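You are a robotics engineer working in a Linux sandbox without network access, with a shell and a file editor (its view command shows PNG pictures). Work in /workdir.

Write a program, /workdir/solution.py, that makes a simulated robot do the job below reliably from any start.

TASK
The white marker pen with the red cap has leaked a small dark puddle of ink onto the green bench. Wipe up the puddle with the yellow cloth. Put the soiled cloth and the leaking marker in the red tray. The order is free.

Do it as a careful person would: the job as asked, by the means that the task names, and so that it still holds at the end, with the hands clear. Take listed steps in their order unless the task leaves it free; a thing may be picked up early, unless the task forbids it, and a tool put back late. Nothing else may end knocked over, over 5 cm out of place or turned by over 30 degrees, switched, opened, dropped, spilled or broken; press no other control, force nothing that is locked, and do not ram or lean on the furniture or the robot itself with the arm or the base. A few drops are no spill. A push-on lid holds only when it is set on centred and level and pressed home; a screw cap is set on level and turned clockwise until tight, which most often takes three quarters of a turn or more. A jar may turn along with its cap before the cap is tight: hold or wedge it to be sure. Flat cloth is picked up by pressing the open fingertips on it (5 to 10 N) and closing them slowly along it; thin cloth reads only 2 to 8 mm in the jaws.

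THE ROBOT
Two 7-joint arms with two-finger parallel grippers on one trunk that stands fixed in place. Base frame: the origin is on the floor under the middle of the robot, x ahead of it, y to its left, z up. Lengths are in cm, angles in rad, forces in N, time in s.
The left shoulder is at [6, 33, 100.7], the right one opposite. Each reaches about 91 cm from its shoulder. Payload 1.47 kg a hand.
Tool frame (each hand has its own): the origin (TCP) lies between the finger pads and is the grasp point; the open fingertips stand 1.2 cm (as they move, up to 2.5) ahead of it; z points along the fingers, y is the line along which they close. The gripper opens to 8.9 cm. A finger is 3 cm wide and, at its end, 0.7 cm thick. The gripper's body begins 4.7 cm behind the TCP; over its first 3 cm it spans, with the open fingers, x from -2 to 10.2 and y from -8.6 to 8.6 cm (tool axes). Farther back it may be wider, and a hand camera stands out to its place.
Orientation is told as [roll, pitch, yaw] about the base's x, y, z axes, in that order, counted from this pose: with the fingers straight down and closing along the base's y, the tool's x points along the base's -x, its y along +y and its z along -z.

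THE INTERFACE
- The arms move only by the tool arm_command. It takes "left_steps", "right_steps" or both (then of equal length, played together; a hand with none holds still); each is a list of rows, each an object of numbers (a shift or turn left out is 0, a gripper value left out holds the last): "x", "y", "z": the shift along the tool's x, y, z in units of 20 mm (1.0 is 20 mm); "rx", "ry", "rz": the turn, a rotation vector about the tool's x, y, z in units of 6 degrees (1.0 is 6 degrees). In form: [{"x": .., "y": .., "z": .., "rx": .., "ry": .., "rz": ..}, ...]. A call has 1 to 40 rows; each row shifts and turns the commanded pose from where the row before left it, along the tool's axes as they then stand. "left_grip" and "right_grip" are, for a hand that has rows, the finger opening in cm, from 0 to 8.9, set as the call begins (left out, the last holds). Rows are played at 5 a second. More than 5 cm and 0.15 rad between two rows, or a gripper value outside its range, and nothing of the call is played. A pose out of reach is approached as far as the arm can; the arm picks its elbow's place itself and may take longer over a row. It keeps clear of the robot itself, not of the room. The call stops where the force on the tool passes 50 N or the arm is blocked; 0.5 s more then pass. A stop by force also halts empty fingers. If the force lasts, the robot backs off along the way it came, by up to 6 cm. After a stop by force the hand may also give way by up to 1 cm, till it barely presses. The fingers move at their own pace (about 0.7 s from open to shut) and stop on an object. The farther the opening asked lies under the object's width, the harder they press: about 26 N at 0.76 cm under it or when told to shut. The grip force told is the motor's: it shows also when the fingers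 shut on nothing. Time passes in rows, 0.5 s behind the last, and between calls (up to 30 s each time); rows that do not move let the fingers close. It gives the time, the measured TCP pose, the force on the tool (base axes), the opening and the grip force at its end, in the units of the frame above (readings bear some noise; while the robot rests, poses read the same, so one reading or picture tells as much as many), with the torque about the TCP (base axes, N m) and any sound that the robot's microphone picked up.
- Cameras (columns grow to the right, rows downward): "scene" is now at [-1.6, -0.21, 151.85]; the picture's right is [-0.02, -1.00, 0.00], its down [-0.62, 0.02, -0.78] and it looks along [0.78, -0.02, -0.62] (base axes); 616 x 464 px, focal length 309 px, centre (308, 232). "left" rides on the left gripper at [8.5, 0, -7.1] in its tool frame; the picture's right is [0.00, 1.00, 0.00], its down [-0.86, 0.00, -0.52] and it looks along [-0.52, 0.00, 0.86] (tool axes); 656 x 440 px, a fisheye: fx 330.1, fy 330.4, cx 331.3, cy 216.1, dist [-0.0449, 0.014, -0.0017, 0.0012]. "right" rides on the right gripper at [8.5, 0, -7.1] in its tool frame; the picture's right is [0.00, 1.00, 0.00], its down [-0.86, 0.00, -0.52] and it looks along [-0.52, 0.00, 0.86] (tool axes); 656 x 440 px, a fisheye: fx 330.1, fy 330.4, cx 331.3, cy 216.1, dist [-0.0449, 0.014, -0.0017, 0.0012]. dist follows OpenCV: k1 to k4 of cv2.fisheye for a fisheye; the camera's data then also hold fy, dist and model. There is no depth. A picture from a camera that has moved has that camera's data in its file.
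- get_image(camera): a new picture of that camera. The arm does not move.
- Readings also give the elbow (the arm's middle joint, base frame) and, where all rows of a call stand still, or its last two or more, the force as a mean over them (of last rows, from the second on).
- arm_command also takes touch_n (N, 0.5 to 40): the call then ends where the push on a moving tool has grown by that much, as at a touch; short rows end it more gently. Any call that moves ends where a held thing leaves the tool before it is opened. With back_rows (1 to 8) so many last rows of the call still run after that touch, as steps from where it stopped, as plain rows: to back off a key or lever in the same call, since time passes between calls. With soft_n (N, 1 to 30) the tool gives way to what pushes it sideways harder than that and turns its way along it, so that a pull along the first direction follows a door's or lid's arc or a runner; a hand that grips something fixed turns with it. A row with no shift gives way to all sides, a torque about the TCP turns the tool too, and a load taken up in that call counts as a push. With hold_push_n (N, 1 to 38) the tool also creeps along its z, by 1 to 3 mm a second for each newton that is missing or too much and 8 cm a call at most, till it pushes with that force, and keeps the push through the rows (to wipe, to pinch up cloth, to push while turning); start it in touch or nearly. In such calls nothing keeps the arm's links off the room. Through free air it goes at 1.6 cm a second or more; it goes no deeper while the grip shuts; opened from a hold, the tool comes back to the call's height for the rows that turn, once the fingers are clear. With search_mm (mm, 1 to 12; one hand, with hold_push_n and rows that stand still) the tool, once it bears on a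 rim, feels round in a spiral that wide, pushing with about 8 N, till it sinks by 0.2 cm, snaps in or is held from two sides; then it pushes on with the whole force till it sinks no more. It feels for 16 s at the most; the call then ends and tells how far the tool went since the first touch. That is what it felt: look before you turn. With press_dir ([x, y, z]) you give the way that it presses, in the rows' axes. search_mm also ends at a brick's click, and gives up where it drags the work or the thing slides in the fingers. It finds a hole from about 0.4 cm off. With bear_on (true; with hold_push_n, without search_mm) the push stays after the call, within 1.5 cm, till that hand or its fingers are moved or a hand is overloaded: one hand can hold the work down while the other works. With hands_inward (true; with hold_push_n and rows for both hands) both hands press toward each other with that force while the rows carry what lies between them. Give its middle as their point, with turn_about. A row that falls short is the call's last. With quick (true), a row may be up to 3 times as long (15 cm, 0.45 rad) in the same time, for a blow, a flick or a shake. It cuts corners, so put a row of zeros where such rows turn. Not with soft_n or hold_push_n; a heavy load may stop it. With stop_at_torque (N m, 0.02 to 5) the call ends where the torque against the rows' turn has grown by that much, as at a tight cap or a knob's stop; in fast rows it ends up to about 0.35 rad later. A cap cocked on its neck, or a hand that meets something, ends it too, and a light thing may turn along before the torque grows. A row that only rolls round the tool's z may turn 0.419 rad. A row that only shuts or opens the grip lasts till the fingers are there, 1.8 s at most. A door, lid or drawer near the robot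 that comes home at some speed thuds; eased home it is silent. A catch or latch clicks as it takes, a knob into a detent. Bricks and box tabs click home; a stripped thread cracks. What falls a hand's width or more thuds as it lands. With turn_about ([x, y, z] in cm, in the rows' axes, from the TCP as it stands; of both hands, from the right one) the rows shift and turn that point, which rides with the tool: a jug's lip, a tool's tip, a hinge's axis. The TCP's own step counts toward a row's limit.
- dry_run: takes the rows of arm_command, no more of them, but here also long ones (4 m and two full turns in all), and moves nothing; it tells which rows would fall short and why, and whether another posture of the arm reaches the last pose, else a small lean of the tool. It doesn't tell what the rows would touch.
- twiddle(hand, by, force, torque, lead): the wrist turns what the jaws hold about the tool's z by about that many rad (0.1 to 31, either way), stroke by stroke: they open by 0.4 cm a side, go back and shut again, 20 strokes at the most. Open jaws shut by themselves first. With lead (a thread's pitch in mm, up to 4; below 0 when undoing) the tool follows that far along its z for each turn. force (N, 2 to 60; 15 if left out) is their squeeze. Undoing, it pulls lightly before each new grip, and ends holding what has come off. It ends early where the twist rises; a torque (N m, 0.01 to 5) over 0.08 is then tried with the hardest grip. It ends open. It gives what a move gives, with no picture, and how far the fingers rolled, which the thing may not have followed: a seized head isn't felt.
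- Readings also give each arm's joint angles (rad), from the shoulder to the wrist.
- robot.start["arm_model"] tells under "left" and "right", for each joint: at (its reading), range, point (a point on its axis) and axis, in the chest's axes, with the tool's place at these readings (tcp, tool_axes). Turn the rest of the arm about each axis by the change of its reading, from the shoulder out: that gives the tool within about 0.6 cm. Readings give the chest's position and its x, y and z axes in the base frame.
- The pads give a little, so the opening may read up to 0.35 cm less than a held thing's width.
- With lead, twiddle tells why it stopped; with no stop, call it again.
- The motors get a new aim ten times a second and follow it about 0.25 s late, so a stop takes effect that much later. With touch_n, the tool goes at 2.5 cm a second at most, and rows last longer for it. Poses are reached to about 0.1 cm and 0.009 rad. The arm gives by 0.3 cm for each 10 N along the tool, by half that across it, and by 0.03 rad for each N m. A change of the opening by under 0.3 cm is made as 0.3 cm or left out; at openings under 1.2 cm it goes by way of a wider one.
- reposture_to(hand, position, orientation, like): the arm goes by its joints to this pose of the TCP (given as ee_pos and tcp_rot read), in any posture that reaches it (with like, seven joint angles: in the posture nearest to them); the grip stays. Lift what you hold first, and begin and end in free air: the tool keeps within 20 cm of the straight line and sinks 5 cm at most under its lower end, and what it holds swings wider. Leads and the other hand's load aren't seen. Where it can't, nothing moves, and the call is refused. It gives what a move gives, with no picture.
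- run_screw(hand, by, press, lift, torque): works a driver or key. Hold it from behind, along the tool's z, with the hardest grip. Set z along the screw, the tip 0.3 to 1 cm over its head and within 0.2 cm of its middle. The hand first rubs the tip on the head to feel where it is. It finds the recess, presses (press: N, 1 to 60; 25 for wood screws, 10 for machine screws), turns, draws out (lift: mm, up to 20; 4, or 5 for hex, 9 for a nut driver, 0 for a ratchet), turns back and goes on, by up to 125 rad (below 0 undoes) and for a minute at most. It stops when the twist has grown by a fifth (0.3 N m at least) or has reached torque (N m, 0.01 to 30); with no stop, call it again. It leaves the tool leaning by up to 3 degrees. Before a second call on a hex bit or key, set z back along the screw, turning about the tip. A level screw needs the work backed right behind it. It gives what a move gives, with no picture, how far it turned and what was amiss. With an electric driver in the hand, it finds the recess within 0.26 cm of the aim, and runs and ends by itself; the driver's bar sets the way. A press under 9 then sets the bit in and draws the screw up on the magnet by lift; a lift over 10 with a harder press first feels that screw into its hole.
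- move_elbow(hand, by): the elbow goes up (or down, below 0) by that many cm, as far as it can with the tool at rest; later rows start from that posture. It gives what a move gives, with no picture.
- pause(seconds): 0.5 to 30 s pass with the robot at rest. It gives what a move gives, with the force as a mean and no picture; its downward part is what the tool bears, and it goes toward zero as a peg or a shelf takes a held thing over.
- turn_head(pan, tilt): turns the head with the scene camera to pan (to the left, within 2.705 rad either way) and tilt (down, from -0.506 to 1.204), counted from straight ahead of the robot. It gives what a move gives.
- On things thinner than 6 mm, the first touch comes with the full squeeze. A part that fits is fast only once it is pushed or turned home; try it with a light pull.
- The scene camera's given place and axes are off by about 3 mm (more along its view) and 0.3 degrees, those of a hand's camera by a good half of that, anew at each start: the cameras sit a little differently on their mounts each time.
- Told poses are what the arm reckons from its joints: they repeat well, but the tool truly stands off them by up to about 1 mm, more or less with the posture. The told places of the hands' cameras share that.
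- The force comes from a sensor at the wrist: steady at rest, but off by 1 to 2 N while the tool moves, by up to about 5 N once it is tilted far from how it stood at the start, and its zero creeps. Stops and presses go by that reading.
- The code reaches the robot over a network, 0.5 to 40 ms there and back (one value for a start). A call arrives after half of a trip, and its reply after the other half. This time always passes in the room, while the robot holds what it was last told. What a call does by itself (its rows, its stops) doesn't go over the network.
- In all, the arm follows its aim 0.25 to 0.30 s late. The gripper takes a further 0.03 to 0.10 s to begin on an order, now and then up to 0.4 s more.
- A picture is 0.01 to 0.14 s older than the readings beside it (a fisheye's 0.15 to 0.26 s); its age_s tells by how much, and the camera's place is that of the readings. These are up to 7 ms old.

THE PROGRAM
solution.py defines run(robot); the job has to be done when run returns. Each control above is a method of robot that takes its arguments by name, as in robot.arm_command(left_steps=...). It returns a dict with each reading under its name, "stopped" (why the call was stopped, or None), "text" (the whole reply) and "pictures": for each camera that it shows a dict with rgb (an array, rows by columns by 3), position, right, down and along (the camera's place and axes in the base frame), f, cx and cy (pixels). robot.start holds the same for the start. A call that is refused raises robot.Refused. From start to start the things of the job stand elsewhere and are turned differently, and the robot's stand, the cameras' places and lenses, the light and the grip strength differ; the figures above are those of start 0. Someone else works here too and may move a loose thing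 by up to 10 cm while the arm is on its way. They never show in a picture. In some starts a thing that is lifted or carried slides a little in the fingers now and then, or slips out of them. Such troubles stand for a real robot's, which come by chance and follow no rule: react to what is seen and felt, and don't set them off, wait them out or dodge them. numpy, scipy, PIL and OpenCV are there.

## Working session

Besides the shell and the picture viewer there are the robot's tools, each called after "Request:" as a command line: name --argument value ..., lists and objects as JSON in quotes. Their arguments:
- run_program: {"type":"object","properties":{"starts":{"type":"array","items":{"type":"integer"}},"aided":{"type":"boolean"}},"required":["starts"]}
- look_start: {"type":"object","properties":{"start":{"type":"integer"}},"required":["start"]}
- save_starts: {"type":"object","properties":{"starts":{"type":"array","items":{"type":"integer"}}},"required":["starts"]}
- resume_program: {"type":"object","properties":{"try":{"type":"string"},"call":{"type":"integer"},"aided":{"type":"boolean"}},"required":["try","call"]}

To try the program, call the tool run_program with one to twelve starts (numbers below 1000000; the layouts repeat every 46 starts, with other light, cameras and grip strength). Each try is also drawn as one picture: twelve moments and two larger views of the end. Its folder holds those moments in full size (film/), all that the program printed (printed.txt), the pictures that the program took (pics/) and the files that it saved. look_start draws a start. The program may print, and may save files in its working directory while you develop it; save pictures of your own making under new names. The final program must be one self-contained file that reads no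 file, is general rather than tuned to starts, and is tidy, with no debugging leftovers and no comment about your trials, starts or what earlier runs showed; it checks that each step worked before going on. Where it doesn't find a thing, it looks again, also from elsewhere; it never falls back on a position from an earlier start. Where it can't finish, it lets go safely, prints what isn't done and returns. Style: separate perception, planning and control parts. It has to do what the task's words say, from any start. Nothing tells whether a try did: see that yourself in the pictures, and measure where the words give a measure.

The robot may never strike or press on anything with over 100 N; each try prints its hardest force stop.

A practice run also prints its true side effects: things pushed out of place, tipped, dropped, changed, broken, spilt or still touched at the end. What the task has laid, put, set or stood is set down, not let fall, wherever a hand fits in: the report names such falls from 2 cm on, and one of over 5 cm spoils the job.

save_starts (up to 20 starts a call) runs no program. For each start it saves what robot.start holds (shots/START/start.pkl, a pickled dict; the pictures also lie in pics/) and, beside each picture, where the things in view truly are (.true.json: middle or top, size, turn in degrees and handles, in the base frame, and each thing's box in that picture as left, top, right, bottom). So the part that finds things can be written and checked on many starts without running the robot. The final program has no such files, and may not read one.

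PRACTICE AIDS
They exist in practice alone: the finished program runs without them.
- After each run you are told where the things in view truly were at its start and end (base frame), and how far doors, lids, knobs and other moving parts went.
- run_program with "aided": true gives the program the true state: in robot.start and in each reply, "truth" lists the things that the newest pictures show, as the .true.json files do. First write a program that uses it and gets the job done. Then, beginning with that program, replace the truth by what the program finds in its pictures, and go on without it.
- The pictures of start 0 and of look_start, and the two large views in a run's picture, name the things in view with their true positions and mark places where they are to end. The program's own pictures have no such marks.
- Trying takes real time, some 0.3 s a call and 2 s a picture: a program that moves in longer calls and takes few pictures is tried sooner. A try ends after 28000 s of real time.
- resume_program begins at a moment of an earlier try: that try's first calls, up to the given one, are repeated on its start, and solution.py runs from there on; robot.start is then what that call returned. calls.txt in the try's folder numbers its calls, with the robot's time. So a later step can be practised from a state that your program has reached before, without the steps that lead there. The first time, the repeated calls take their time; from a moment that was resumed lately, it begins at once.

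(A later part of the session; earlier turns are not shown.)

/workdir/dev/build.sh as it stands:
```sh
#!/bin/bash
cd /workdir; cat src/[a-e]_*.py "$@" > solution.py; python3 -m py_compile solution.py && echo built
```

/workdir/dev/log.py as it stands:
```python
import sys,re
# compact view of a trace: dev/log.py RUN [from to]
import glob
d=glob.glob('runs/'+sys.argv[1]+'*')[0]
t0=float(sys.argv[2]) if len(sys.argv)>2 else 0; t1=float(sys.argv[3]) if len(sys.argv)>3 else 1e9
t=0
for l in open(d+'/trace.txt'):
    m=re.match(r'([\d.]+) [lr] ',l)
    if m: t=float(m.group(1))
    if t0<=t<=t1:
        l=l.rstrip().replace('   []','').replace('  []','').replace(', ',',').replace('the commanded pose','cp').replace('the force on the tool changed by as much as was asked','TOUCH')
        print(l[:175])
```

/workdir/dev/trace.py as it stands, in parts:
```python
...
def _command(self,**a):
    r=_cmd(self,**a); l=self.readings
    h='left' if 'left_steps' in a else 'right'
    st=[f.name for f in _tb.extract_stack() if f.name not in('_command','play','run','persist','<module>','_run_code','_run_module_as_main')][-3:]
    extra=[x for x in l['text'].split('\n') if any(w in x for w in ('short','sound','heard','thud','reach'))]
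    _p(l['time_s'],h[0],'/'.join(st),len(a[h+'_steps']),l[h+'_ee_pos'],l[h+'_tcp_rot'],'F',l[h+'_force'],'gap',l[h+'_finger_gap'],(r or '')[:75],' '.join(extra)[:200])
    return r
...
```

Request:
run_program --starts '[0,1,2,32]'

```text
start 0: the program ran to its end; ended at 124 s after 68 calls; force stops 0; side effects: none; picture: runs/008_start0/film.png
truly, at the start (base frame, cm): cleaning cloth middle [61.8, 19.8, 76.1], its own corners [[51.7, 27.8, 76.1], [53.7, 10.2, 76.1], [71.3, 12.0, 76.1], [69.4, 29.6, 76.1]], 100% lying open; reject tray middle [75.0, -17.0, 78.7], turned 0.0 degrees; marker pen middle [68.7, -30.8, 76.9], turned -173.0 degrees; thumb screw middle [64.8, 0.5, 76.8], turned -10.0 degrees; thumb screw middle [67.2, 4.2, 76.8], turned 170.0 degrees; thumb screw middle [67.8, -1.0, 76.8], turned 60.0 degrees
truly, at the end (base frame, cm): 
done

start 1: the program ran to its end; ended at 121 s after 68 calls; force stops 0; side effects: none; picture: runs/008_start1/film.png
truly, at the start (base frame, cm): cleaning cloth middle [56.8, 19.8, 76.1], its own corners [[46.7, 27.8, 76.1], [48.7, 10.2, 76.1], [66.3, 12.0, 76.1], [64.4, 29.6, 76.1]], 100% lying open; reject tray middle [70.0, -17.0, 78.7], turned 0.0 degrees; marker pen middle [64.4, -34.5, 76.9], turned -173.0 degrees; lamp bracket middle [57.2, -45.6, 84.6], turned 112.0 degrees; lamp bracket middle [58.2, -48.1, 90.0], turned 85.0 degrees; lamp bracket middle [55.4, -49.9, 89.6], turned 83.0 degrees; lamp bracket middle [59.6, -45.7, 87.4], turned -99.0 degrees; lamp bracket middle [55.6, -46.2, 83.1], turned -26.0 degrees; lamp bracket middle [55.5, -48.9, 84.1], turned -45.0 degrees; lamp bracket middle [60.8, -46.9, 84.1], turned 6.0 degrees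; lamp bracket middle [56.5, -53.4, 86.0], turned -24.0 degrees; lamp bracket middle [62.5, -44.6, 81.4], turned 176.0 degrees; lamp bracket middle [67.6, -43.4, 87.5], turned -123.0 degrees; lamp bracket middle [58.3, -46.5, 79.9], turned 26.0 degrees; lamp bracket middle [55.4, -53.8, 85.3], turned -117.0 degrees; lamp bracket middle [57.1, -48.1, 77.8], turned -88.0 degrees
truly, at the end (base frame, cm): 
done

start 2: the program ran to its end; ended at 139 s after 70 calls; force stops 0; side effects: none; picture: runs/008_start2/film.png
truly, at the start (base frame, cm): cleaning cloth middle [66.8, 24.8, 76.1], its own corners [[56.7, 32.8, 76.1], [58.7, 15.2, 76.1], [76.3, 17.0, 76.1], [74.4, 34.6, 76.1]], 100% lying open; reject tray middle [80.0, -12.0, 78.7], turned 0.0 degrees; marker pen middle [71.4, -29.4, 76.9], turned 16.0 degrees
truly, at the end (base frame, cm): 
done

start 32: the program ran to its end; ended at 114 s after 67 calls; force stops 0; side effects: none; picture: runs/008_start32/film.png
truly, at the start (base frame, cm): cleaning cloth middle [31.8, 29.8, 76.1], its own corners [[21.7, 37.8, 76.1], [23.7, 20.2, 76.1], [41.3, 22.0, 76.1], [39.4, 39.6, 76.1]], 100% lying open; reject tray middle [45.0, -7.0, 78.7], turned 0.0 degrees; marker pen middle [36.4, -24.0, 76.9], turned -4.0 degrees; lamp bracket middle [43.9, -35.8, 88.7], turned -76.0 degrees; lamp bracket middle [42.6, -33.4, 87.5], turned -123.0 degrees; lamp bracket middle [34.6, -35.7, 87.4], turned -99.0 degrees; lamp bracket middle [33.2, -38.1, 90.0], turned 85.0 degrees; lamp bracket middle [42.8, -35.8, 84.3], turned -1.0 degrees; lamp bracket middle [32.2, -35.6, 84.6], turned 112.0 degrees; lamp bracket middle [50.6, -32.1, 80.8], turned 18.0 degrees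; lamp bracket middle [50.7, -36.2, 86.6], turned -56.0 degrees; lamp bracket middle [43.8, -39.6, 86.5], turned -162.0 degrees; lamp bracket middle [44.7, -39.2, 84.7], turned 172.0 degrees; lamp bracket middle [37.5, -34.6, 81.4], turned 176.0 degrees; lamp bracket middle [35.8, -36.9, 84.1], turned 6.0 degrees; lamp bracket middle [41.2, -38.8, 86.2], turned -70.0 degrees
truly, at the end (base frame, cm): 
truly, parts that move: belt power switch turns from 0 (shut) to 90 (open) degrees: 0 at the start, 0 to 0 on the way, 0 at the end; belt start button slides from 0 (shut) to 4 (open) mm: -0 at the start, -0 to -0 on the way, -0 at the end; belt stop button slides from 0 (shut) to 4 (open) mm: -0 at the start, -0 to -0 on the way, -0 at the end
done
```

```bash
cd /workdir; ls runs/008_start0; python3 dev/log.py 008_start0 | grep -v "cloth/set_opening" | cut -c1-150; grep -h "find_ink\|marker_shift\|!!" runs/008_*/trace.txt
```

```text
calls.txt
film
film.png
pics
printed.txt
solution.py
trace.txt
   > find_bench_height 76.5
   > find_tray [ 75.07 -17.21] 0.0
4.5 l park/travel/move 15 [26.07,61.05,108.81] [-0.002,0.0,1.454] F [1.2,-0.3,0.6] gap 8.9
6.7 r look_at/travel/move 8 [59.53,-20.89,100.55] [-0.002,0.002,-0.278] F [-0.3,-0.5,0.7] gap 8.9
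   > plan_free_spot [ 57. -21.]
7.7 r feel_bench/travel/move 2 [56.88,-20.84,97.42] [0.0,0.002,-0.263] F [0.0,-0.3,0.4] gap 2.94
9.3 r feel_bench/travel/move 5 [57.13,-20.97,82.95] [-0.002,-0.002,-0.271] F [-0.4,-0.3,-0.1] gap 2.94
13.3 r survey/feel_bench/feel 21 [57.03,-20.84,78.57] [0.007,0.0,-0.271] F [-0.3,-0.5,0.3] gap 2.94 stopped in row 17 (right hand): the force on the t
   > find_marker [ 69.49 -31.31] -174.3
   > find_cloth [64.39 16.18] area 191.938
   > find_cloth [61.18 19.75] area 322.062
   > find_cloth [61.34 19.71] area 321.375
   > find_cloth [60.26 18.17] area 209.375
   > find_tray [ 75.47 -17.18] -2.0
15.8 r look_at/travel/move 6 [56.92,-21.0,97.05] [0.007,-0.002,-0.269] F [0.4,0.2,0.0] gap 2.94
17.4 r look_at/travel/move 5 [69.49,-31.29,100.14] [0.002,0.0,-0.272] F [0.4,-0.6,0.5] gap 8.83
   > find_marker [ 69.14 -31.  ] -172.8
   > find_tray [ 75.47 -17.18] -2.0
   > find_marker [ 69.14 -31.  ] -172.8
   > find_tray [ 75.47 -17.18] -2.0
   > plan_marker_grasp [ 69.18 -31.29  78.87] yaw -173 lean [-1.  9.]
24.5 r line_up_on_marker/travel/move 25 [69.49,-34.24,97.16] [-0.154,-0.004,-3.019] F [-0.4,-0.3,0.1] gap 3.04
25.5 r line_up_on_marker/travel/move 2 [69.45,-33.35,91.71] [-0.156,0.003,-3.016] F [-0.1,-0.6,0.0] gap 3.04
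   > find_marker [ 68.93 -30.66] -173.2
   > find_tray [ 75.47 -17.18] -2.0
27.2 r pick_up_marker/straddle_marker/move 2 [69.28,-32.12,86.74] [-0.157,0.0,-3.016] F [-0.5,-0.1,0.8] gap 3.04
30.6 r pick_up_marker/straddle_marker/feel 14 [69.15,-31.03,79.76] [-0.157,0.0,-3.016] F [-0.3,0.2,0.2] gap 3.04
32.5 r pick_up_marker/straddle_marker/feel 10 [69.17,-30.92,78.81] [-0.156,0.0,-3.014] F [-0.5,-0.1,1.3] gap 3.04 stopped in row 7 (right hand): the f
33.7 r stow_marker/pick_up_marker/set_opening 2 [69.17,-30.9,78.81] [-0.157,0.0,-3.014] F [-0.1,0.1,0.3] gap 1.66
   > find_marker_shift 0.25
35.4 r stow_marker/pick_up_marker/move 5 [69.24,-31.9,84.78] [-0.156,0.0,-3.014] F [0.0,-0.4,-0.3] gap 1.66
   > plan_marker_placing [ 72.49 -16.61  79.38] yaw -92 lean [-0. -0.]
   > plan_low_route [array([ 69.3,-32.4, 87.9]),array([ 72.5,-16.6, 87.9])]
36.4 r stow_marker/lay_marker_in_tray/move 2 [69.33,-32.3,87.91] [-0.156,0.0,-3.014] F [0.2,0.1,-0.1] gap 1.66
39.8 r stow_marker/lay_marker_in_tray/move 14 [72.45,-16.7,87.94] [-0.005,0.001,-1.608] F [0.0,-0.5,-0.2] gap 1.66
   > find_marker_shift 0.0
   > find_tray [ 75.47 -17.18] -2.0
44.7 r stow_marker/lay_marker_in_tray/feel 18 [72.48,-16.55,79.3] [0.002,0.002,-1.609] F [-0.1,-0.1,0.4] gap 1.66
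45.9 r lay_marker_in_tray/release/set_opening 2 [72.48,-16.55,79.3] [0.002,0.002,-1.601] F [-0.2,-0.3,0.4] gap 2.94
46.9 r stow_marker/lay_marker_in_tray/release 2 [72.47,-16.55,79.29] [0.002,0.002,-1.601] F [-0.3,-0.1,0.6] gap 2.94
48.4 r stow_marker/lay_marker_in_tray/move 5 [72.45,-16.55,89.3] [0.004,0.002,-1.599] F [-0.4,-0.3,0.1] gap 2.94
49.6 r look_at/travel/move 3 [70.9,-16.81,97.15] [0.004,0.002,-1.599] F [0.2,0.2,0.5] gap 2.94
51.0 r look_at/travel/move 1 [72.68,-17.9,99.86] [0.114,0.023,-1.6] F [0.0,-0.2,0.0] gap 8.9
   > find_tray [ 74.79 -16.89] 0.0
   > find_marker [ 72.38 -14.95] 88.0
   > find_puddle [58.67 -7.74] area 12.625
53.5 r look_at/travel/move 5 [58.66,-7.65,100.15] [0.003,0.003,-1.606] F [0.0,-0.7,0.4] gap 8.9
   > find_puddle [58.73 -7.78] area 12.188
55.7 r look_at/travel/move 7 [57.73,16.38,99.64] [0.138,0.143,-1.599] F [-0.3,-0.2,0.5] gap 8.9
   > find_cloth [61.76 20.29] area 332.188
   > plan_pinch [61.24 19.79 78.89] yaw -136 lean [12. 12.]
   > plan_pinch [61.24 19.79 78.89] yaw -136 lean [12. 12.]
59.2 r pick_up_cloth/travel/move 8 [57.15,15.94,97.1] [0.004,0.298,-2.375] F [-0.3,-0.1,0.1] gap 6.02
60.2 r pick_up_cloth/travel/move 1 [57.67,16.32,95.08] [-0.002,0.305,-2.377] F [-0.5,0.8,0.4] gap 6.02
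   > find_cloth [61.75 20.01] area 324.312
61.8 r fetch_cloth/pick_up_cloth/move 4 [60.19,18.88,83.13] [0.0,0.3,-2.377] F [0.3,0.0,0.2] gap 6.02
64.7 r fetch_cloth/pick_up_cloth/feel 12 [61.21,19.64,78.62] [-0.002,0.3,-2.377] F [0.2,0.6,1.0] gap 6.02 stopped in row 12 (right hand): the force on
66.1 r use_and_stow_cloth/fetch_cloth/pick_up_cloth 4 [61.16,19.69,78.54] [-0.005,0.304,-2.375] F [-1.8,-1.0,6.4] gap 6.08
76.0 r pick_up_cloth/dangle/move 8 [60.94,19.78,96.84] [0.012,0.381,-2.377] F [-0.4,0.7,0.2] gap 0.26
   > plan_run_up [ 56.03 -20.49  78.55] yaw -192 lean [0. 0.]
80.4 r land_cloth/dangle/move 17 [56.0,-20.48,97.77] [0.0,0.0,2.936] F [0.1,0.3,0.5] gap 0.26
82.8 r wipe/land_cloth/move 9 [55.93,-20.57,81.54] [0.004,0.0,2.934] F [-0.1,0.0,0.1] gap 0.26
84.7 r wipe/land_cloth/feel 7 [56.05,-20.47,79.23] [-0.005,-0.002,2.925] F [0.3,-0.2,1.2] gap 0.26 stopped in row 7 (right hand): the force on the too
85.9 r wipe/land_cloth/feel 3 [56.05,-20.46,79.23] [-0.005,-0.002,2.925] F [0.4,-0.2,1.2] gap 0.26
87.2 r use_and_stow_cloth/wipe/slide 4 [56.08,-20.51,79.09] [-0.005,0.0,2.925] F [-1.3,-0.7,5.2] gap 0.26
95.8 r use_and_stow_cloth/wipe/slide 40 [60.27,-6.61,78.84] [0.004,0.002,2.925] F [-0.6,-3.2,5.1] gap 0.26
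104.4 r use_and_stow_cloth/wipe/slide 40 [59.26,-7.9,78.75] [-0.005,0.002,2.929] F [0.9,1.8,4.0] gap 0.26
105.8 r use_and_stow_cloth/wipe/slide 4 [58.0,-11.27,78.69] [-0.009,0.002,2.93] F [1.3,3.9,5.9] gap 0.26
108.0 r wipe/dangle/move 8 [57.97,-11.5,97.36] [0.0,-0.002,2.928] F [-0.2,-0.1,-0.2] gap 0.26
109.4 r wipe/dangle/move 4 [56.01,-20.42,97.68] [0.0,-0.002,2.93] F [-0.3,0.2,-0.3] gap 0.26
   > find_ink None area 0.000
   > plan_cloth_placing [ 75.29 -17.39  80.85] yaw -180 lean [2. 1.]
111.6 r lay_cloth_in_tray/dangle/move 8 [75.07,-17.41,97.75] [-0.033,0.157,3.138] F [-0.2,0.2,0.2] gap 0.26
   > find_tray [ 74.79 -16.89] 0.0
114.5 r use_and_stow_cloth/lay_cloth_in_tray/move 8 [75.32,-17.39,85.92] [-0.014,0.047,-3.14] F [-0.3,0.0,-0.1] gap 0.26
117.2 r use_and_stow_cloth/lay_cloth_in_tray/feel 11 [75.27,-17.55,80.72] [-0.005,0.037,-3.14] F [-0.1,0.1,0.5] gap 0.26
118.6 r lay_cloth_in_tray/release/set_opening 2 [75.27,-17.52,80.76] [-0.005,0.037,-3.14] F [-0.1,-0.1,0.4] gap 4.96
119.6 r use_and_stow_cloth/lay_cloth_in_tray/release 2 [75.27,-17.52,80.75] [-0.005,0.037,-3.14] F [-0.1,-0.1,0.3] gap 4.96
121.9 r use_and_stow_cloth/lay_cloth_in_tray/move 8 [74.82,-17.5,92.78] [-0.005,0.039,-3.14] F [-0.3,0.1,0.0] gap 4.96
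122.9 r look_at/travel/move 2 [72.27,-18.09,96.99] [-0.005,0.036,-3.141] F [-0.2,0.0,0.0] gap 4.96
124.2 r look_at/travel/move 1 [72.01,-17.53,100.04] [-0.021,0.112,3.14] F [-0.2,-0.2,0.4] gap 8.83
   > find_tray [ 74.79 -16.89] 0.0
   > find_cloth [ 74.99 -18.18] area 103.562
   > find_cloth [ 75.77 -18.1 ] area 72.688
!! done
   > find_marker_shift 0.25
   > find_marker_shift 0.0
   > find_ink None area 0.000
!! done
   > find_marker_shift 0.0
   > find_marker_shift 0.0
   > find_ink None area 0.000
!! done
   > find_marker_shift -0.5
   > find_marker_shift 0.0
   > find_ink None area 0.000
!! done
   > find_marker_shift 0.25
   > find_marker_shift 0.0
   > find_ink None area 0.000
!! done
```

View /workdir/runs/008_start0/film.png

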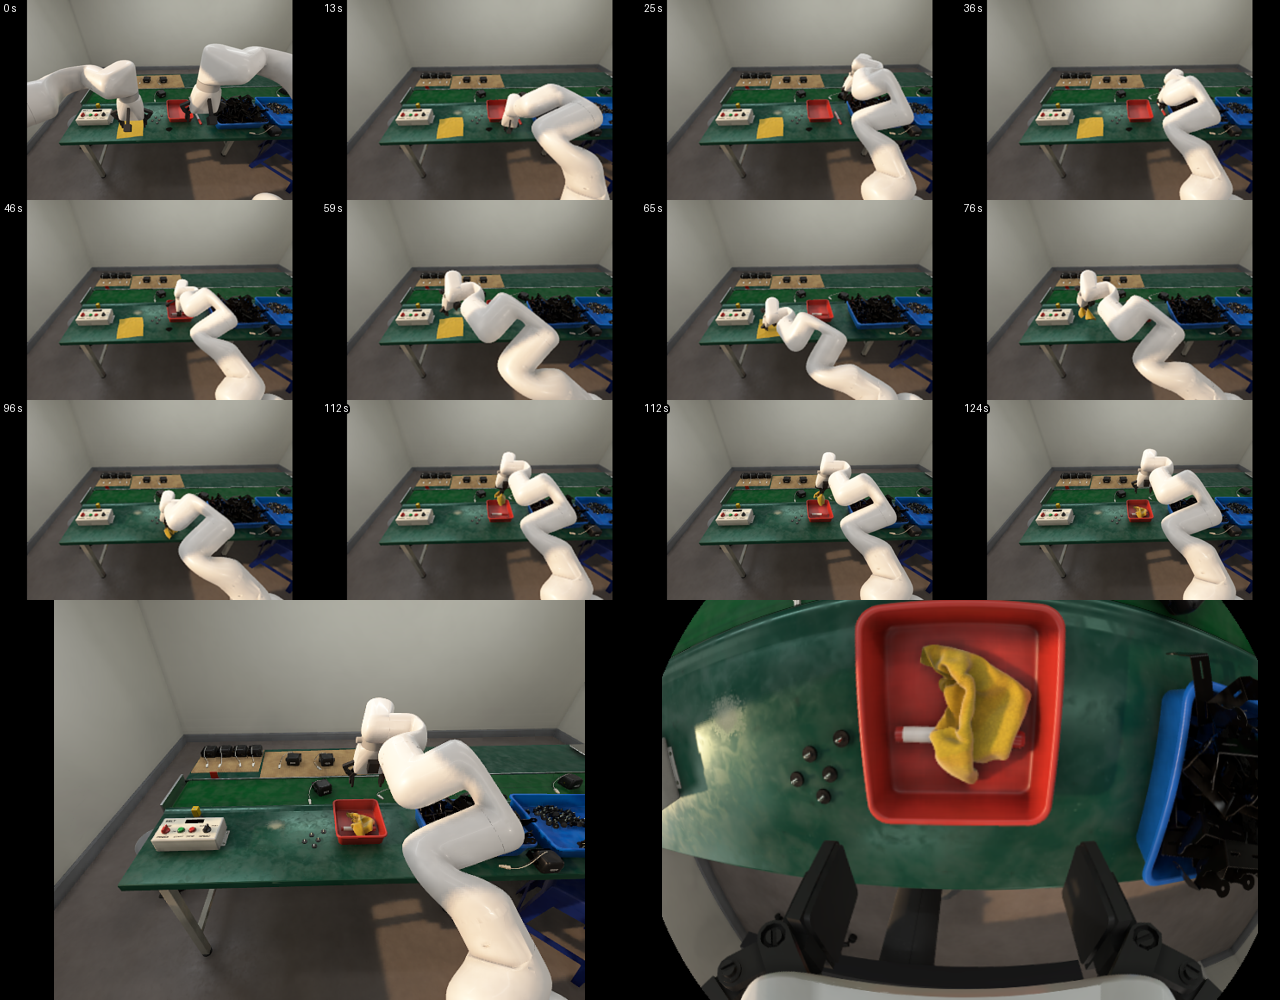

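```bash
cd /workdir; mkdir -p keep; cp -r src keep/src_v2; sed -i "s/'gap',l\[h+'_finger_gap'\],/'gap',l[h+'_finger_gap'],'e',[round(x) for x in l[h+'_elbow']],/" dev/trace.py; dev/build.sh dev/trace.py
```

```text
built
```

Request:
run_program --starts '[3,4,5,9,12,17,18,22,23,26,27,33]'

```text
start 3: the program ran to its end; ended at 76 s after 58 calls; force stops 0; side effects: none; picture: runs/009_start3/film.png
truly, at the start (base frame, cm): 
truly, at the end (base frame, cm): 
stow_marker: the hand met something on its way to the marker
use_and_stow_cloth: the right hand did not get to its place
use_and_stow_cloth: the right hand did not get to its place
use_and_stow_cloth: the right hand did not get to its place
use_and_stow_cloth: the right hand did not get to its place
use_and_stow_cloth: the right hand did not get to its place
use_and_stow_cloth: the right hand did not get to its place
use_and_stow_cloth: the right hand did not get to its place
use_and_stow_cloth: the right hand did not get to its place
not done: putting the cloth in the tray, wiping up the puddle

start 4: the program ran to its end; ended at 127 s after 68 calls; force stops 0; side effects: none; picture: runs/009_start4/film.png
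truly, at the start (base frame, cm): 
truly, at the end (base frame, cm): 
done

start 5: the program ran to its end; ended at 66 s after 49 calls; force stops 0; side effects: none; picture: runs/009_start5/film.png
truly, at the start (base frame, cm): cleaning cloth middle [66.8, 14.8, 76.1], its own corners [[56.7, 22.8, 76.1], [58.7, 5.2, 76.1], [76.3, 7.0, 76.1], [74.4, 24.6, 76.1]], 100% lying open; reject tray middle [80.0, -22.0, 78.7], turned 0.0 degrees; marker pen middle [61.0, -37.4, 76.9], turned -155.0 degrees; thumb screw middle [69.8, -4.5, 76.8], turned -10.0 degrees; lamp bracket middle [65.4, -54.9, 89.6], turned 83.0 degrees
truly, at the end (base frame, cm): 
use_and_stow_cloth: the right hand did not get to its place
use_and_stow_cloth: the right hand did not get to its place
use_and_stow_cloth: the right hand did not get to its place
use_and_stow_cloth: the right hand did not get to its place
use_and_stow_cloth: the right hand did not get to its place
use_and_stow_cloth: the right hand did not get to its place
use_and_stow_cloth: the right hand did not get to its place
use_and_stow_cloth: the right hand did not get to its place
not done: putting the cloth in the tray, wiping up the puddle

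start 9: the program ran to its end; ended at 67 s after 49 calls; force stops 0; side effects: none; picture: runs/009_start9/film.png
truly, at the start (base frame, cm): cleaning cloth middle [56.8, 19.8, 76.1], its own corners [[46.7, 27.8, 76.1], [48.7, 10.2, 76.1], [66.3, 12.0, 76.1], [64.4, 29.6, 76.1]], 100% lying open; reject tray middle [70.0, -17.0, 78.7], turned 0.0 degrees; marker pen middle [52.0, -32.0, 76.9], turned -20.0 degrees; lamp bracket middle [58.2, -48.1, 90.0], turned 85.0 degrees; lamp bracket middle [55.4, -49.9, 89.6], turned 83.0 degrees; lamp bracket middle [57.2, -45.6, 84.6], turned 112.0 degrees; lamp bracket middle [59.6, -45.7, 87.4], turned -99.0 degrees; lamp bracket middle [55.5, -48.9, 84.1], turned -45.0 degrees; lamp bracket middle [55.6, -46.2, 83.1], turned -26.0 degrees; lamp bracket middle [60.8, -46.9, 84.1], turned 6.0 degrees; lamp bracket middle [56.5, -53.4, 86.0], turned -24.0 degrees; thumb screw middle [59.8, 0.5, 76.8], turned -10.0 degrees; lamp bracket middle [55.4, -53.8, 85.3], turned -117.0 degrees; lamp bracket middle [67.6, -43.4, 87.5], turned -123.0 degrees; thumb screw middle [62.2, 4.2, 76.8], turned 170.0 degrees; lamp bracket middle [58.3, -46.5, 79.9], turned 26.0 degrees
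truly, at the end (base frame, cm): 
use_and_stow_cloth: the right hand did not get to its place
use_and_stow_cloth: the right hand did not get to its place
use_and_stow_cloth: the right hand did not get to its place
use_and_stow_cloth: the right hand did not get to its place
use_and_stow_cloth: the right hand did not get to its place
use_and_stow_cloth: the right hand did not get to its place
use_and_stow_cloth: the right hand did not get to its place
use_and_stow_cloth: the right hand did not get to its place
not done: putting the cloth in the tray, wiping up the puddle

start 12: the program ran to its end; ended at 84 s after 63 calls; force stops 0; side effects: none; picture: runs/009_start12/film.png
truly, at the start (base frame, cm): cleaning cloth middle [66.8, 14.8, 76.1], its own corners [[56.7, 22.8, 76.1], [58.7, 5.2, 76.1], [76.3, 7.0, 76.1], [74.4, 24.6, 76.1]], 100% lying open; reject tray middle [80.0, -22.0, 78.7], turned 0.0 degrees; marker pen middle [57.5, -29.7, 76.9], turned -102.0 degrees; lamp bracket middle [65.4, -54.9, 89.6], turned 83.0 degrees; lamp bracket middle [67.2, -50.6, 84.6], turned 112.0 degrees; lamp bracket middle [68.2, -53.1, 90.0], turned 85.0 degrees
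truly, at the end (base frame, cm): 
stow_marker: the marker slipped out of the right hand
use_and_stow_cloth: the right hand did not get to its place
use_and_stow_cloth: the right hand did not get to its place
use_and_stow_cloth: the right hand did not get to its place
use_and_stow_cloth: the right hand did not get to its place
use_and_stow_cloth: the right hand did not get to its place
use_and_stow_cloth: the right hand did not get to its place
use_and_stow_cloth: the right hand did not get to its place
use_and_stow_cloth: the right hand did not get to its place
not done: putting the cloth in the tray, wiping up the puddle

start 17: the program ran to its end; ended at 68 s after 49 calls; force stops 0; side effects: none; picture: runs/009_start17/film.png
truly, at the start (base frame, cm): 
truly, at the end (base frame, cm): 
use_and_stow_cloth: the right hand did not get to its place
use_and_stow_cloth: the right hand did not get to its place
use_and_stow_cloth: the right hand did not get to its place
use_and_stow_cloth: the right hand did not get to its place
use_and_stow_cloth: the right hand did not get to its place
use_and_stow_cloth: the right hand did not get to its place
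use_and_stow_cloth: the right hand did not get to its place
use_and_stow_cloth: the right hand did not get to its place
not done: putting the cloth in the tray, wiping up the puddle

start 18: the program ran to its end; ended at 143 s after 70 calls; force stops 0; side effects: none; picture: runs/009_start18/film.png
truly, at the start (base frame, cm): cleaning cloth middle [61.8, 24.8, 76.1], its own corners [[51.7, 32.8, 76.1], [53.7, 15.2, 76.1], [71.3, 17.0, 76.1], [69.4, 34.6, 76.1]], 100% lying open; reject tray middle [75.0, -12.0, 78.7], turned 0.0 degrees; marker pen middle [62.9, -30.1, 76.9], turned 19.0 degrees; lamp bracket middle [60.4, -44.9, 89.6], turned 83.0 degrees; lamp bracket middle [62.2, -40.6, 84.6], turned 112.0 degrees; lamp bracket middle [63.2, -43.1, 90.0], turned 85.0 degrees; lamp bracket middle [64.6, -40.7, 87.4], turned -99.0 degrees; lamp bracket middle [60.6, -41.2, 83.1], turned -26.0 degrees; lamp bracket middle [60.5, -43.9, 84.1], turned -45.0 degrees; lamp bracket middle [65.8, -41.9, 84.1], turned 6.0 degrees; lamp bracket middle [61.5, -48.4, 86.0], turned -24.0 degrees; lamp bracket middle [60.4, -48.8, 85.3], turned -117.0 degrees; lamp bracket middle [63.3, -41.5, 79.9], turned 26.0 degrees; lamp bracket middle [67.5, -39.6, 81.4], turned 176.0 degrees; lamp bracket middle [72.6, -38.4, 87.5], turned -123.0 degrees; lamp bracket middle [62.1, -43.1, 77.8], turned -88.0 degrees
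truly, at the end (base frame, cm): 
done

start 22: the program ran to its end; ended at 84 s after 59 calls; force stops 0; side effects: none; picture: runs/009_start22/film.png
truly, at the start (base frame, cm): 
truly, at the end (base frame, cm): 
stow_marker: the hand met something on its way to the marker
use_and_stow_cloth: the right hand did not get to its place
use_and_stow_cloth: the right hand did not get to its place
use_and_stow_cloth: the right hand did not get to its place
use_and_stow_cloth: the right hand did not get to its place
use_and_stow_cloth: the right hand did not get to its place
use_and_stow_cloth: the right hand did not get to its place
use_and_stow_cloth: the right hand did not get to its place
use_and_stow_cloth: the right hand did not get to its place
not done: putting the cloth in the tray, wiping up the puddle

start 23: the program ran to its end; ended at 129 s after 69 calls; force stops 0; side effects: none; picture: runs/009_start23/film.png
truly, at the start (base frame, cm): cleaning cloth middle [66.8, 24.8, 76.1], its own corners [[56.7, 32.8, 76.1], [58.7, 15.2, 76.1], [76.3, 17.0, 76.1], [74.4, 34.6, 76.1]], 100% lying open; reject tray middle [80.0, -12.0, 78.7], turned 0.0 degrees; marker pen middle [70.2, -24.1, 76.9], turned 2.0 degrees; thumb screw middle [69.8, 5.5, 76.8], turned -10.0 degrees
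truly, at the end (base frame, cm): 
done

start 26: the program ran to its end; ended at 65 s after 49 calls; force stops 0; side effects: none; picture: runs/009_start26/film.png
truly, at the start (base frame, cm): cleaning cloth middle [56.8, 14.8, 76.1], its own corners [[46.7, 22.8, 76.1], [48.7, 5.2, 76.1], [66.3, 7.0, 76.1], [64.4, 24.6, 76.1]], 100% lying open; reject tray middle [70.0, -22.0, 78.7], turned 0.0 degrees; marker pen middle [64.5, -38.2, 76.9], turned 151.0 degrees; lamp bracket middle [57.2, -50.6, 84.6], turned 112.0 degrees; lamp bracket middle [58.2, -53.1, 90.0], turned 85.0 degrees; lamp bracket middle [59.6, -50.7, 87.4], turned -99.0 degrees; lamp bracket middle [55.4, -54.9, 89.6], turned 83.0 degrees; lamp bracket middle [55.6, -51.2, 83.1], turned -26.0 degrees; lamp bracket middle [55.5, -53.9, 84.1], turned -45.0 degrees; lamp bracket middle [60.8, -51.9, 84.1], turned 6.0 degrees; thumb screw middle [59.8, -4.5, 76.8], turned -10.0 degrees; lamp bracket middle [67.6, -48.4, 87.5], turned -123.0 degrees; lamp bracket middle [62.5, -49.6, 81.4], turned 176.0 degrees; thumb screw middle [62.2, -0.8, 76.8], turned 170.0 degrees; lamp bracket middle [56.5, -58.4, 86.0], turned -24.0 degrees; lamp bracket middle [58.3, -51.5, 79.9], turned 26.0 degrees
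truly, at the end (base frame, cm): 
use_and_stow_cloth: the right hand did not get to its place
use_and_stow_cloth: the right hand did not get to its place
use_and_stow_cloth: the right hand did not get to its place
use_and_stow_cloth: the right hand did not get to its place
use_and_stow_cloth: the right hand did not get to its place
use_and_stow_cloth: the right hand did not get to its place
use_and_stow_cloth: the right hand did not get to its place
use_and_stow_cloth: the right hand did not get to its place
not done: putting the cloth in the tray, wiping up the puddle

start 27: the program ran to its end; ended at 121 s after 68 calls; force stops 0; side effects: none; picture: runs/009_start27/film.png
truly, at the start (base frame, cm): 
truly, at the end (base frame, cm): 
done

start 33: the program ran to its end; ended at 125 s after 68 calls; force stops 0; side effects: none; picture: runs/009_start33/film.png
truly, at the start (base frame, cm): 
truly, at the end (base frame, cm): 
done
```

```bash
cd /workdir; python3 dev/log.py 009_start9 44 61 | cut -c1-175; echo; python3 dev/log.py 009_start3 20 60 | cut -c1-170; echo;  python3 dev/log.py 009_start12 25 60 | cut -c1-170; echo;  python3 dev/log.py 009_start22 20 42 | cut -c1-170
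```

```text
44.3 r stow_marker/lay_marker_in_tray/move 6 [70.08,-16.86,89.08] [-0.281,-0.002,0.007] F [0.0,-0.2,-0.6] gap 2.97 e [33,-31,113]
45.6 r look_at/travel/move 3 [68.14,-14.99,97.1] [-0.279,-0.004,0.009] F [0.0,-0.2,0.1] gap 2.97 e [33,-30,113]
47.3 r look_at/travel/move 5 [69.36,-17.21,100.05] [0.014,-0.033,-0.258] F [0.1,-0.1,-0.1] gap 8.88 e [32,-37,114]
   > find_tray [ 70.32 -16.95] 0.0
   > find_marker [ 68.47 -20.42] 178.7
   > find_puddle [54.   -7.76] area 11.125
49.9 r look_at/travel/move 6 [54.01,-7.74,99.95] [0.002,-0.007,-0.263] F [-0.3,-0.1,-0.3] gap 8.88 e [29,-42,118]
   > find_puddle [53.98 -7.75] area 11.250
52.5 r look_at/travel/move 8 [54.21,7.78,99.85] [0.084,-0.047,-0.262] F [0.0,-0.3,0.2] gap 8.88 e [31,-30,116]  right hand out of reach,approached as far as the arm can: row 5
54.1 r look_at/travel/move 3 [54.19,7.98,99.85] [0.091,-0.044,-0.262] F [-0.1,0.0,0.1] gap 8.88 e [31,-30,116]  right hand out of reach,approached as far as the arm can: row 1
!! use_and_stow_cloth: the right hand did not get to its place
54.8 r look_at/travel/move 3 [54.2,7.97,99.85] [0.091,-0.044,-0.262] F [0.0,-0.1,0.2] gap 8.88 e [31,-30,116]  right hand out of reach,approached as far as the arm can: row 1 
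55.6 r look_at/travel/move 3 [54.28,7.98,99.84] [0.091,-0.044,-0.262] F [-0.1,-0.1,0.1] gap 8.88 e [32,-30,116]  right hand out of reach,approached as far as the arm can: row 
!! use_and_stow_cloth: the right hand did not get to its place
56.4 r look_at/travel/move 3 [54.28,7.98,99.84] [0.091,-0.044,-0.27] F [-0.1,-0.2,0.2] gap 8.88 e [32,-30,116]  right hand out of reach,approached as far as the arm can: row 1
57.1 r look_at/travel/move 3 [54.33,8.07,99.94] [0.098,-0.046,-0.269] F [-0.3,-0.5,0.1] gap 8.88 e [32,-30,116]  right hand out of reach,approached as far as the arm can: row 
!! use_and_stow_cloth: the right hand did not get to its place
57.9 r look_at/travel/move 3 [54.47,8.15,99.91] [0.096,-0.046,-0.27] F [0.0,-0.3,0.3] gap 8.88 e [32,-30,116]  right hand out of reach,approached as far as the arm can: row 1 
58.6 r look_at/travel/move 3 [54.45,8.15,99.92] [0.108,-0.051,-0.28] F [0.0,-0.2,0.3] gap 8.88 e [31,-30,116]  right hand out of reach,approached as far as the arm can: row 1 
!! use_and_stow_cloth: the right hand did not get to its place
59.4 r look_at/travel/move 3 [54.55,8.23,99.9] [0.108,-0.051,-0.28] F [-0.2,-0.3,0.1] gap 8.88 e [32,-30,116]  right hand out of reach,approached as far as the arm can: row 1 
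60.2 r look_at/travel/move 3 [54.66,8.27,100.01] [0.108,-0.051,-0.28] F [-0.1,-0.1,0.3] gap 8.88 e [31,-30,116]  right hand out of reach,approached as far as the arm can: row 
!! use_and_stow_cloth: the right hand did not get to its place
60.9 r look_at/travel/move 3 [54.64,8.37,100.0] [0.108,-0.051,-0.288] F [-0.2,-0.2,0.2] gap 8.88 e [32,-30,116]  right hand out of reach,approached as far as the arm can: row 

20.9 r line_up_on_marker/travel/move 2 [67.36,-28.75,91.58] [0.054,0.002,-0.307] F [-0.1,-0.1,0.1] gap 2.96 e [27,-42,120]
   > find_marker [ 67.5  -28.19] -18.2
   > find_tray [ 75.15 -12.  ] 0.0
22.5 r pick_up_marker/straddle_marker/move 2 [67.35,-28.59,86.54] [0.054,0.002,-0.307] F [-0.1,0.0,0.4] gap 2.96 e [27,-43,119]
25.9 r pick_up_marker/straddle_marker/feel 14 [67.38,-28.34,79.49] [0.045,-0.002,-0.305] F [-0.1,0.1,0.3] gap 2.96 e [29,-43,116]
27.1 r pick_up_marker/straddle_marker/feel 10 [67.39,-28.27,79.29] [0.045,-0.002,-0.305] F [0.1,0.8,0.0] gap 2.92 e [29,-43,116] stopped in row 3 (right hand): the force 
!! stow_marker: the hand met something on its way to the marker
30.0 r free_hands 12 [67.06,-29.11,97.06] [0.049,-0.005,-0.307] F [0.1,0.1,0.0] gap 2.96 e [26,-42,121]
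31.3 r look_at/travel/move 1 [67.43,-28.23,100.0] [0.0,0.0,-0.314] F [-0.1,0.0,0.0] gap 8.88 e [27,-40,121]
   > find_marker [ 67.37 -28.09] -18.1
   > find_tray [ 75.15 -12.  ] 0.0
   > find_marker [ 67.37 -28.09] -18.1
   > find_tray [ 75.15 -12.  ] 0.0
   > plan_marker_grasp [ 65.41 -27.64  78.66] yaw -18 lean [2. 6.]
34.3 r line_up_on_marker/travel/move 2 [64.82,-29.55,96.96] [0.103,-0.002,-0.313] F [0.2,-0.3,0.1] gap 2.96 e [23,-43,123]
35.4 r line_up_on_marker/travel/move 2 [64.99,-28.79,91.6] [0.108,0.002,-0.312] F [-0.3,0.3,0.5] gap 2.96 e [24,-44,122]
   > find_marker [ 67.54 -28.06] -18.3
   > find_tray [ 75.15 -12.  ] 0.0
37.0 r pick_up_marker/straddle_marker/move 2 [65.25,-28.48,86.74] [0.101,0.0,-0.312] F [0.1,-0.3,0.3] gap 2.96 e [25,-44,120]
40.5 r pick_up_marker/straddle_marker/feel 15 [65.36,-27.53,79.54] [0.101,0.003,-0.321] F [-0.1,0.0,0.2] gap 2.96 e [28,-44,118]
42.4 r pick_up_marker/straddle_marker/feel 10 [65.4,-27.47,78.6] [0.101,0.002,-0.319] F [0.1,0.2,0.4] gap 2.96 e [28,-44,117] stopped in row 7 (right hand): the force on 
43.6 r stow_marker/pick_up_marker/set_opening 2 [65.4,-27.52,78.63] [0.112,0.0,-0.32] F [-0.3,-0.1,1.1] gap 1.68 e [28,-45,117]
   > find_marker_shift 0.25
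45.0 r stow_marker/pick_up_marker/move 4 [65.18,-28.18,84.58] [0.11,0.001,-0.321] F [0.2,0.3,0.0] gap 1.68 e [26,-45,119]
   > plan_marker_placing [ 72.68 -10.74  79.14] yaw 0 lean [-0.  8.]
   > plan_low_route [array([ 65.1,-28.5, 87.7]),array([ 72.7,-11.9, 87.7])]
45.9 r stow_marker/lay_marker_in_tray/move 2 [65.06,-28.51,87.73] [0.112,0.0,-0.321] F [0.0,0.0,-0.3] gap 1.68 e [25,-44,121]
48.6 r stow_marker/lay_marker_in_tray/move 10 [72.64,-11.85,87.58] [0.136,0.005,0.005] F [0.2,-0.2,-0.1] gap 1.68 e [34,-33,111]
   > find_marker_shift 0.0
   > find_tray [ 75.15 -12.  ] 0.0
53.4 r stow_marker/lay_marker_in_tray/feel 18 [72.62,-10.65,79.15] [0.136,-0.002,0.005] F [-0.1,-0.4,0.0] gap 1.64 e [35,-33,108]
54.6 r lay_marker_in_tray/release/set_opening 2 [72.63,-10.66,79.16] [0.136,-0.002,0.005] F [0.1,-0.2,0.2] gap 2.96 e [35,-33,108]
55.5 r stow_marker/lay_marker_in_tray/release 2 [72.63,-10.66,79.17] [0.136,-0.002,0.005] F [0.1,-0.1,0.2] gap 2.96 e [35,-33,108]
57.4 r stow_marker/lay_marker_in_tray/move 6 [72.63,-12.12,89.17] [0.136,-0.004,0.005] F [0.1,-0.2,0.3] gap 2.96 e [34,-33,112]
58.5 r look_at/travel/move 3 [71.19,-13.61,96.92] [0.138,-0.002,0.005] F [0.1,0.0,0.2] gap 2.96 e [32,-33,115]
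59.5 r look_at/travel/move 2 [71.48,-13.13,99.75] [0.047,-0.15,-0.002] F [0.3,0.0,-0.2] gap 8.88 e [30,-34,118]
   > find_tray [ 75.15 -12.  ] 0.0
   > find_marker [ 73.21 -10.64] -179.9
   > find_puddle [58.91 -3.07] area 12.125

25.1 r pick_up_marker/straddle_marker/move 2 [57.57,-29.84,86.52] [0.003,-0.007,-1.773] F [-0.6,0.2,0.2] gap 2.95 e [20,-41,126]
28.6 r pick_up_marker/straddle_marker/feel 14 [57.61,-29.86,79.54] [0.004,0.002,-1.773] F [-0.5,0.0,0.2] gap 2.95 e [23,-43,123]
30.7 r pick_up_marker/straddle_marker/feel 11 [57.61,-29.85,78.54] [0.004,0.002,-1.773] F [-0.6,0.4,0.6] gap 3.0 e [23,-43,123] stopped in row 8 (right hand): the force o
31.9 r stow_marker/pick_up_marker/set_opening 2 [57.63,-29.87,78.58] [-0.005,0.001,-1.773] F [0.6,-0.4,1.1] gap 1.68 e [23,-43,123]
   > find_marker_shift 0.25
33.4 r stow_marker/pick_up_marker/move 5 [57.55,-29.85,84.53] [-0.007,0.002,-1.773] F [-0.6,0.5,-0.4] gap 1.63 e [21,-42,125]
   > plan_marker_placing [ 84.2  -21.99  79.61] yaw -91 lean [24. -0.]
   > plan_low_route [array([ 57.6,-29.9, 87.6]),array([ 80.7,-21.9, 87.5])]
34.4 r stow_marker/lay_marker_in_tray/move 2 [57.59,-29.95,87.62] [-0.007,0.002,-1.773] F [-0.2,0.2,-0.4] gap 1.63 e [20,-41,126]
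36.0 r stow_marker/lay_marker_in_tray/move 13 [67.51,-26.44,87.65] [0.173,0.025,-1.688] F [-0.3,0.1,0.0] gap 0.0 e [25,-41,122] stopped in row 6 (right hand): the held th
37.1 r stow_marker/lay_marker_in_tray/move 3 [67.52,-26.44,87.65] [0.175,0.025,-1.688] F [-0.1,-0.4,-0.1] gap 0.0 e [25,-41,122]
!! stow_marker: the marker slipped out of the right hand
39.1 r free_hands 7 [65.85,-26.57,97.04] [0.175,0.023,-1.688] F [-0.2,-0.3,-0.2] gap 3.0 e [22,-40,125]
40.2 r look_at/travel/move 3 [57.62,-29.57,100.07] [0.005,0.003,-1.691] F [-0.4,0.4,0.2] gap 8.88 e [16,-39,128]
   > find_marker [ 65.37 -27.84] -96.7
   > find_tray [ 80.43 -28.19] -1.0
   > find_marker [ 65.37 -27.84] -96.7
   > find_tray [ 80.43 -28.19] -1.0
   > plan_marker_grasp [ 65.08 -27.81  78.84] yaw -97 lean [ 9. -1.]
42.7 r line_up_on_marker/travel/move 2 [62.18,-27.46,97.08] [0.15,-0.002,-1.689] F [-0.1,0.0,0.4] gap 2.95 e [19,-40,127]
43.7 r line_up_on_marker/travel/move 2 [63.09,-27.62,91.67] [0.152,-0.002,-1.688] F [-0.1,0.2,0.2] gap 2.95 e [21,-41,125]
   > find_marker [ 65.86 -27.89] -96.7
   > find_tray [ 80.43 -28.19] -1.0
45.3 r pick_up_marker/straddle_marker/move 2 [64.32,-27.74,86.75] [0.161,-0.002,-1.689] F [0.0,0.3,0.1] gap 2.95 e [23,-42,124]
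48.8 r pick_up_marker/straddle_marker/feel 15 [65.47,-27.85,79.77] [0.162,0.007,-1.688] F [0.0,0.2,-0.3] gap 2.95 e [26,-42,120]
50.7 r pick_up_marker/straddle_marker/feel 10 [65.55,-27.9,78.81] [0.161,-0.002,-1.689] F [0.3,0.2,0.3] gap 2.95 e [27,-42,120] stopped in row 7 (right hand): the force o
51.9 r stow_marker/pick_up_marker/set_opening 2 [65.55,-27.9,78.8] [0.161,-0.002,-1.689] F [0.1,0.1,0.0] gap 1.68 e [27,-42,120]
   > find_marker_shift 0.25
53.6 r stow_marker/pick_up_marker/move 5 [64.65,-27.78,84.74] [0.157,0.0,-1.688] F [0.0,0.0,-0.2] gap 1.68 e [24,-42,122]
   > plan_marker_placing [ 77.3  -27.93  79.38] yaw -91 lean [ 4. -0.]
   > plan_low_route [array([ 64.5,-27.8, 85.4]),array([ 76.9,-27.9, 85.4])]
55.7 r stow_marker/lay_marker_in_tray/move 7 [76.9,-27.89,85.42] [0.072,-0.004,-1.59] F [-0.2,0.2,0.1] gap 1.68 e [34,-37,111]
   > find_marker_shift 0.0
   > find_tray [ 80.43 -28.19] -1.0
59.7 r stow_marker/lay_marker_in_tray/feel 13 [77.32,-27.91,79.31] [0.072,-0.004,-1.59] F [-0.3,0.2,0.1] gap 1.68 e [34,-37,109]

24.1 r line_up_on_marker/travel/move 22 [63.09,-33.13,97.16] [0.051,0.004,-3.002] F [-0.2,0.3,0.2] gap 3.0 e [21,-38,126]
25.1 r line_up_on_marker/travel/move 2 [63.11,-33.33,91.61] [0.052,0.0,-3.002] F [0.0,-0.3,0.4] gap 3.0 e [22,-39,125]
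   > find_marker [ 63.36 -34.04] 8.1
   > find_tray None
26.8 r pick_up_marker/straddle_marker/move 2 [63.12,-33.58,86.54] [0.052,-0.002,-3.0] F [0.1,0.0,0.3] gap 3.0 e [23,-40,124]
30.2 r pick_up_marker/straddle_marker/feel 14 [63.22,-33.96,79.56] [0.052,-0.002,-3.002] F [-0.1,0.0,0.1] gap 3.0 e [26,-42,121]
31.6 r pick_up_marker/straddle_marker/feel 10 [63.21,-34.0,79.09] [0.054,-0.002,-3.002] F [0.0,0.0,0.0] gap 3.0 e [26,-42,121] stopped in row 5 (right hand): the force on
!! stow_marker: the hand met something on its way to the marker
34.6 r free_hands 12 [63.04,-33.08,97.14] [0.052,0.001,-3.004] F [0.0,-0.2,-0.2] gap 3.0 e [21,-39,126]
36.0 r look_at/travel/move 1 [63.31,-34.02,100.06] [0.0,0.005,-3.006] F [-0.1,0.0,-0.1] gap 8.88 e [21,-40,126]
   > find_marker [ 63.31 -34.11] 7.6
   > find_tray [ 75.16 -17.09] 0.0
   > find_marker [ 63.31 -34.11] 7.6
   > find_tray [ 75.16 -17.09] 0.0
   > plan_marker_grasp [ 64.28 -33.79  78.71] yaw -172 lean [ 1. -6.]
38.5 r line_up_on_marker/travel/move 2 [64.04,-31.93,97.03] [0.103,-0.002,-3.007] F [0.0,0.3,-0.1] gap 2.96 e [22,-39,125]
39.9 r line_up_on_marker/travel/move 2 [64.09,-32.4,91.57] [0.11,-0.003,-3.014] F [0.3,-0.1,-0.1] gap 2.96 e [23,-40,124]
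   > find_marker [ 63.24 -34.1 ] 7.9
   > find_tray None
41.7 r pick_up_marker/straddle_marker/move 2 [64.18,-32.95,86.71] [0.107,-0.004,-3.011] F [-0.2,-0.2,0.1] gap 2.96 e [24,-40,123]
```

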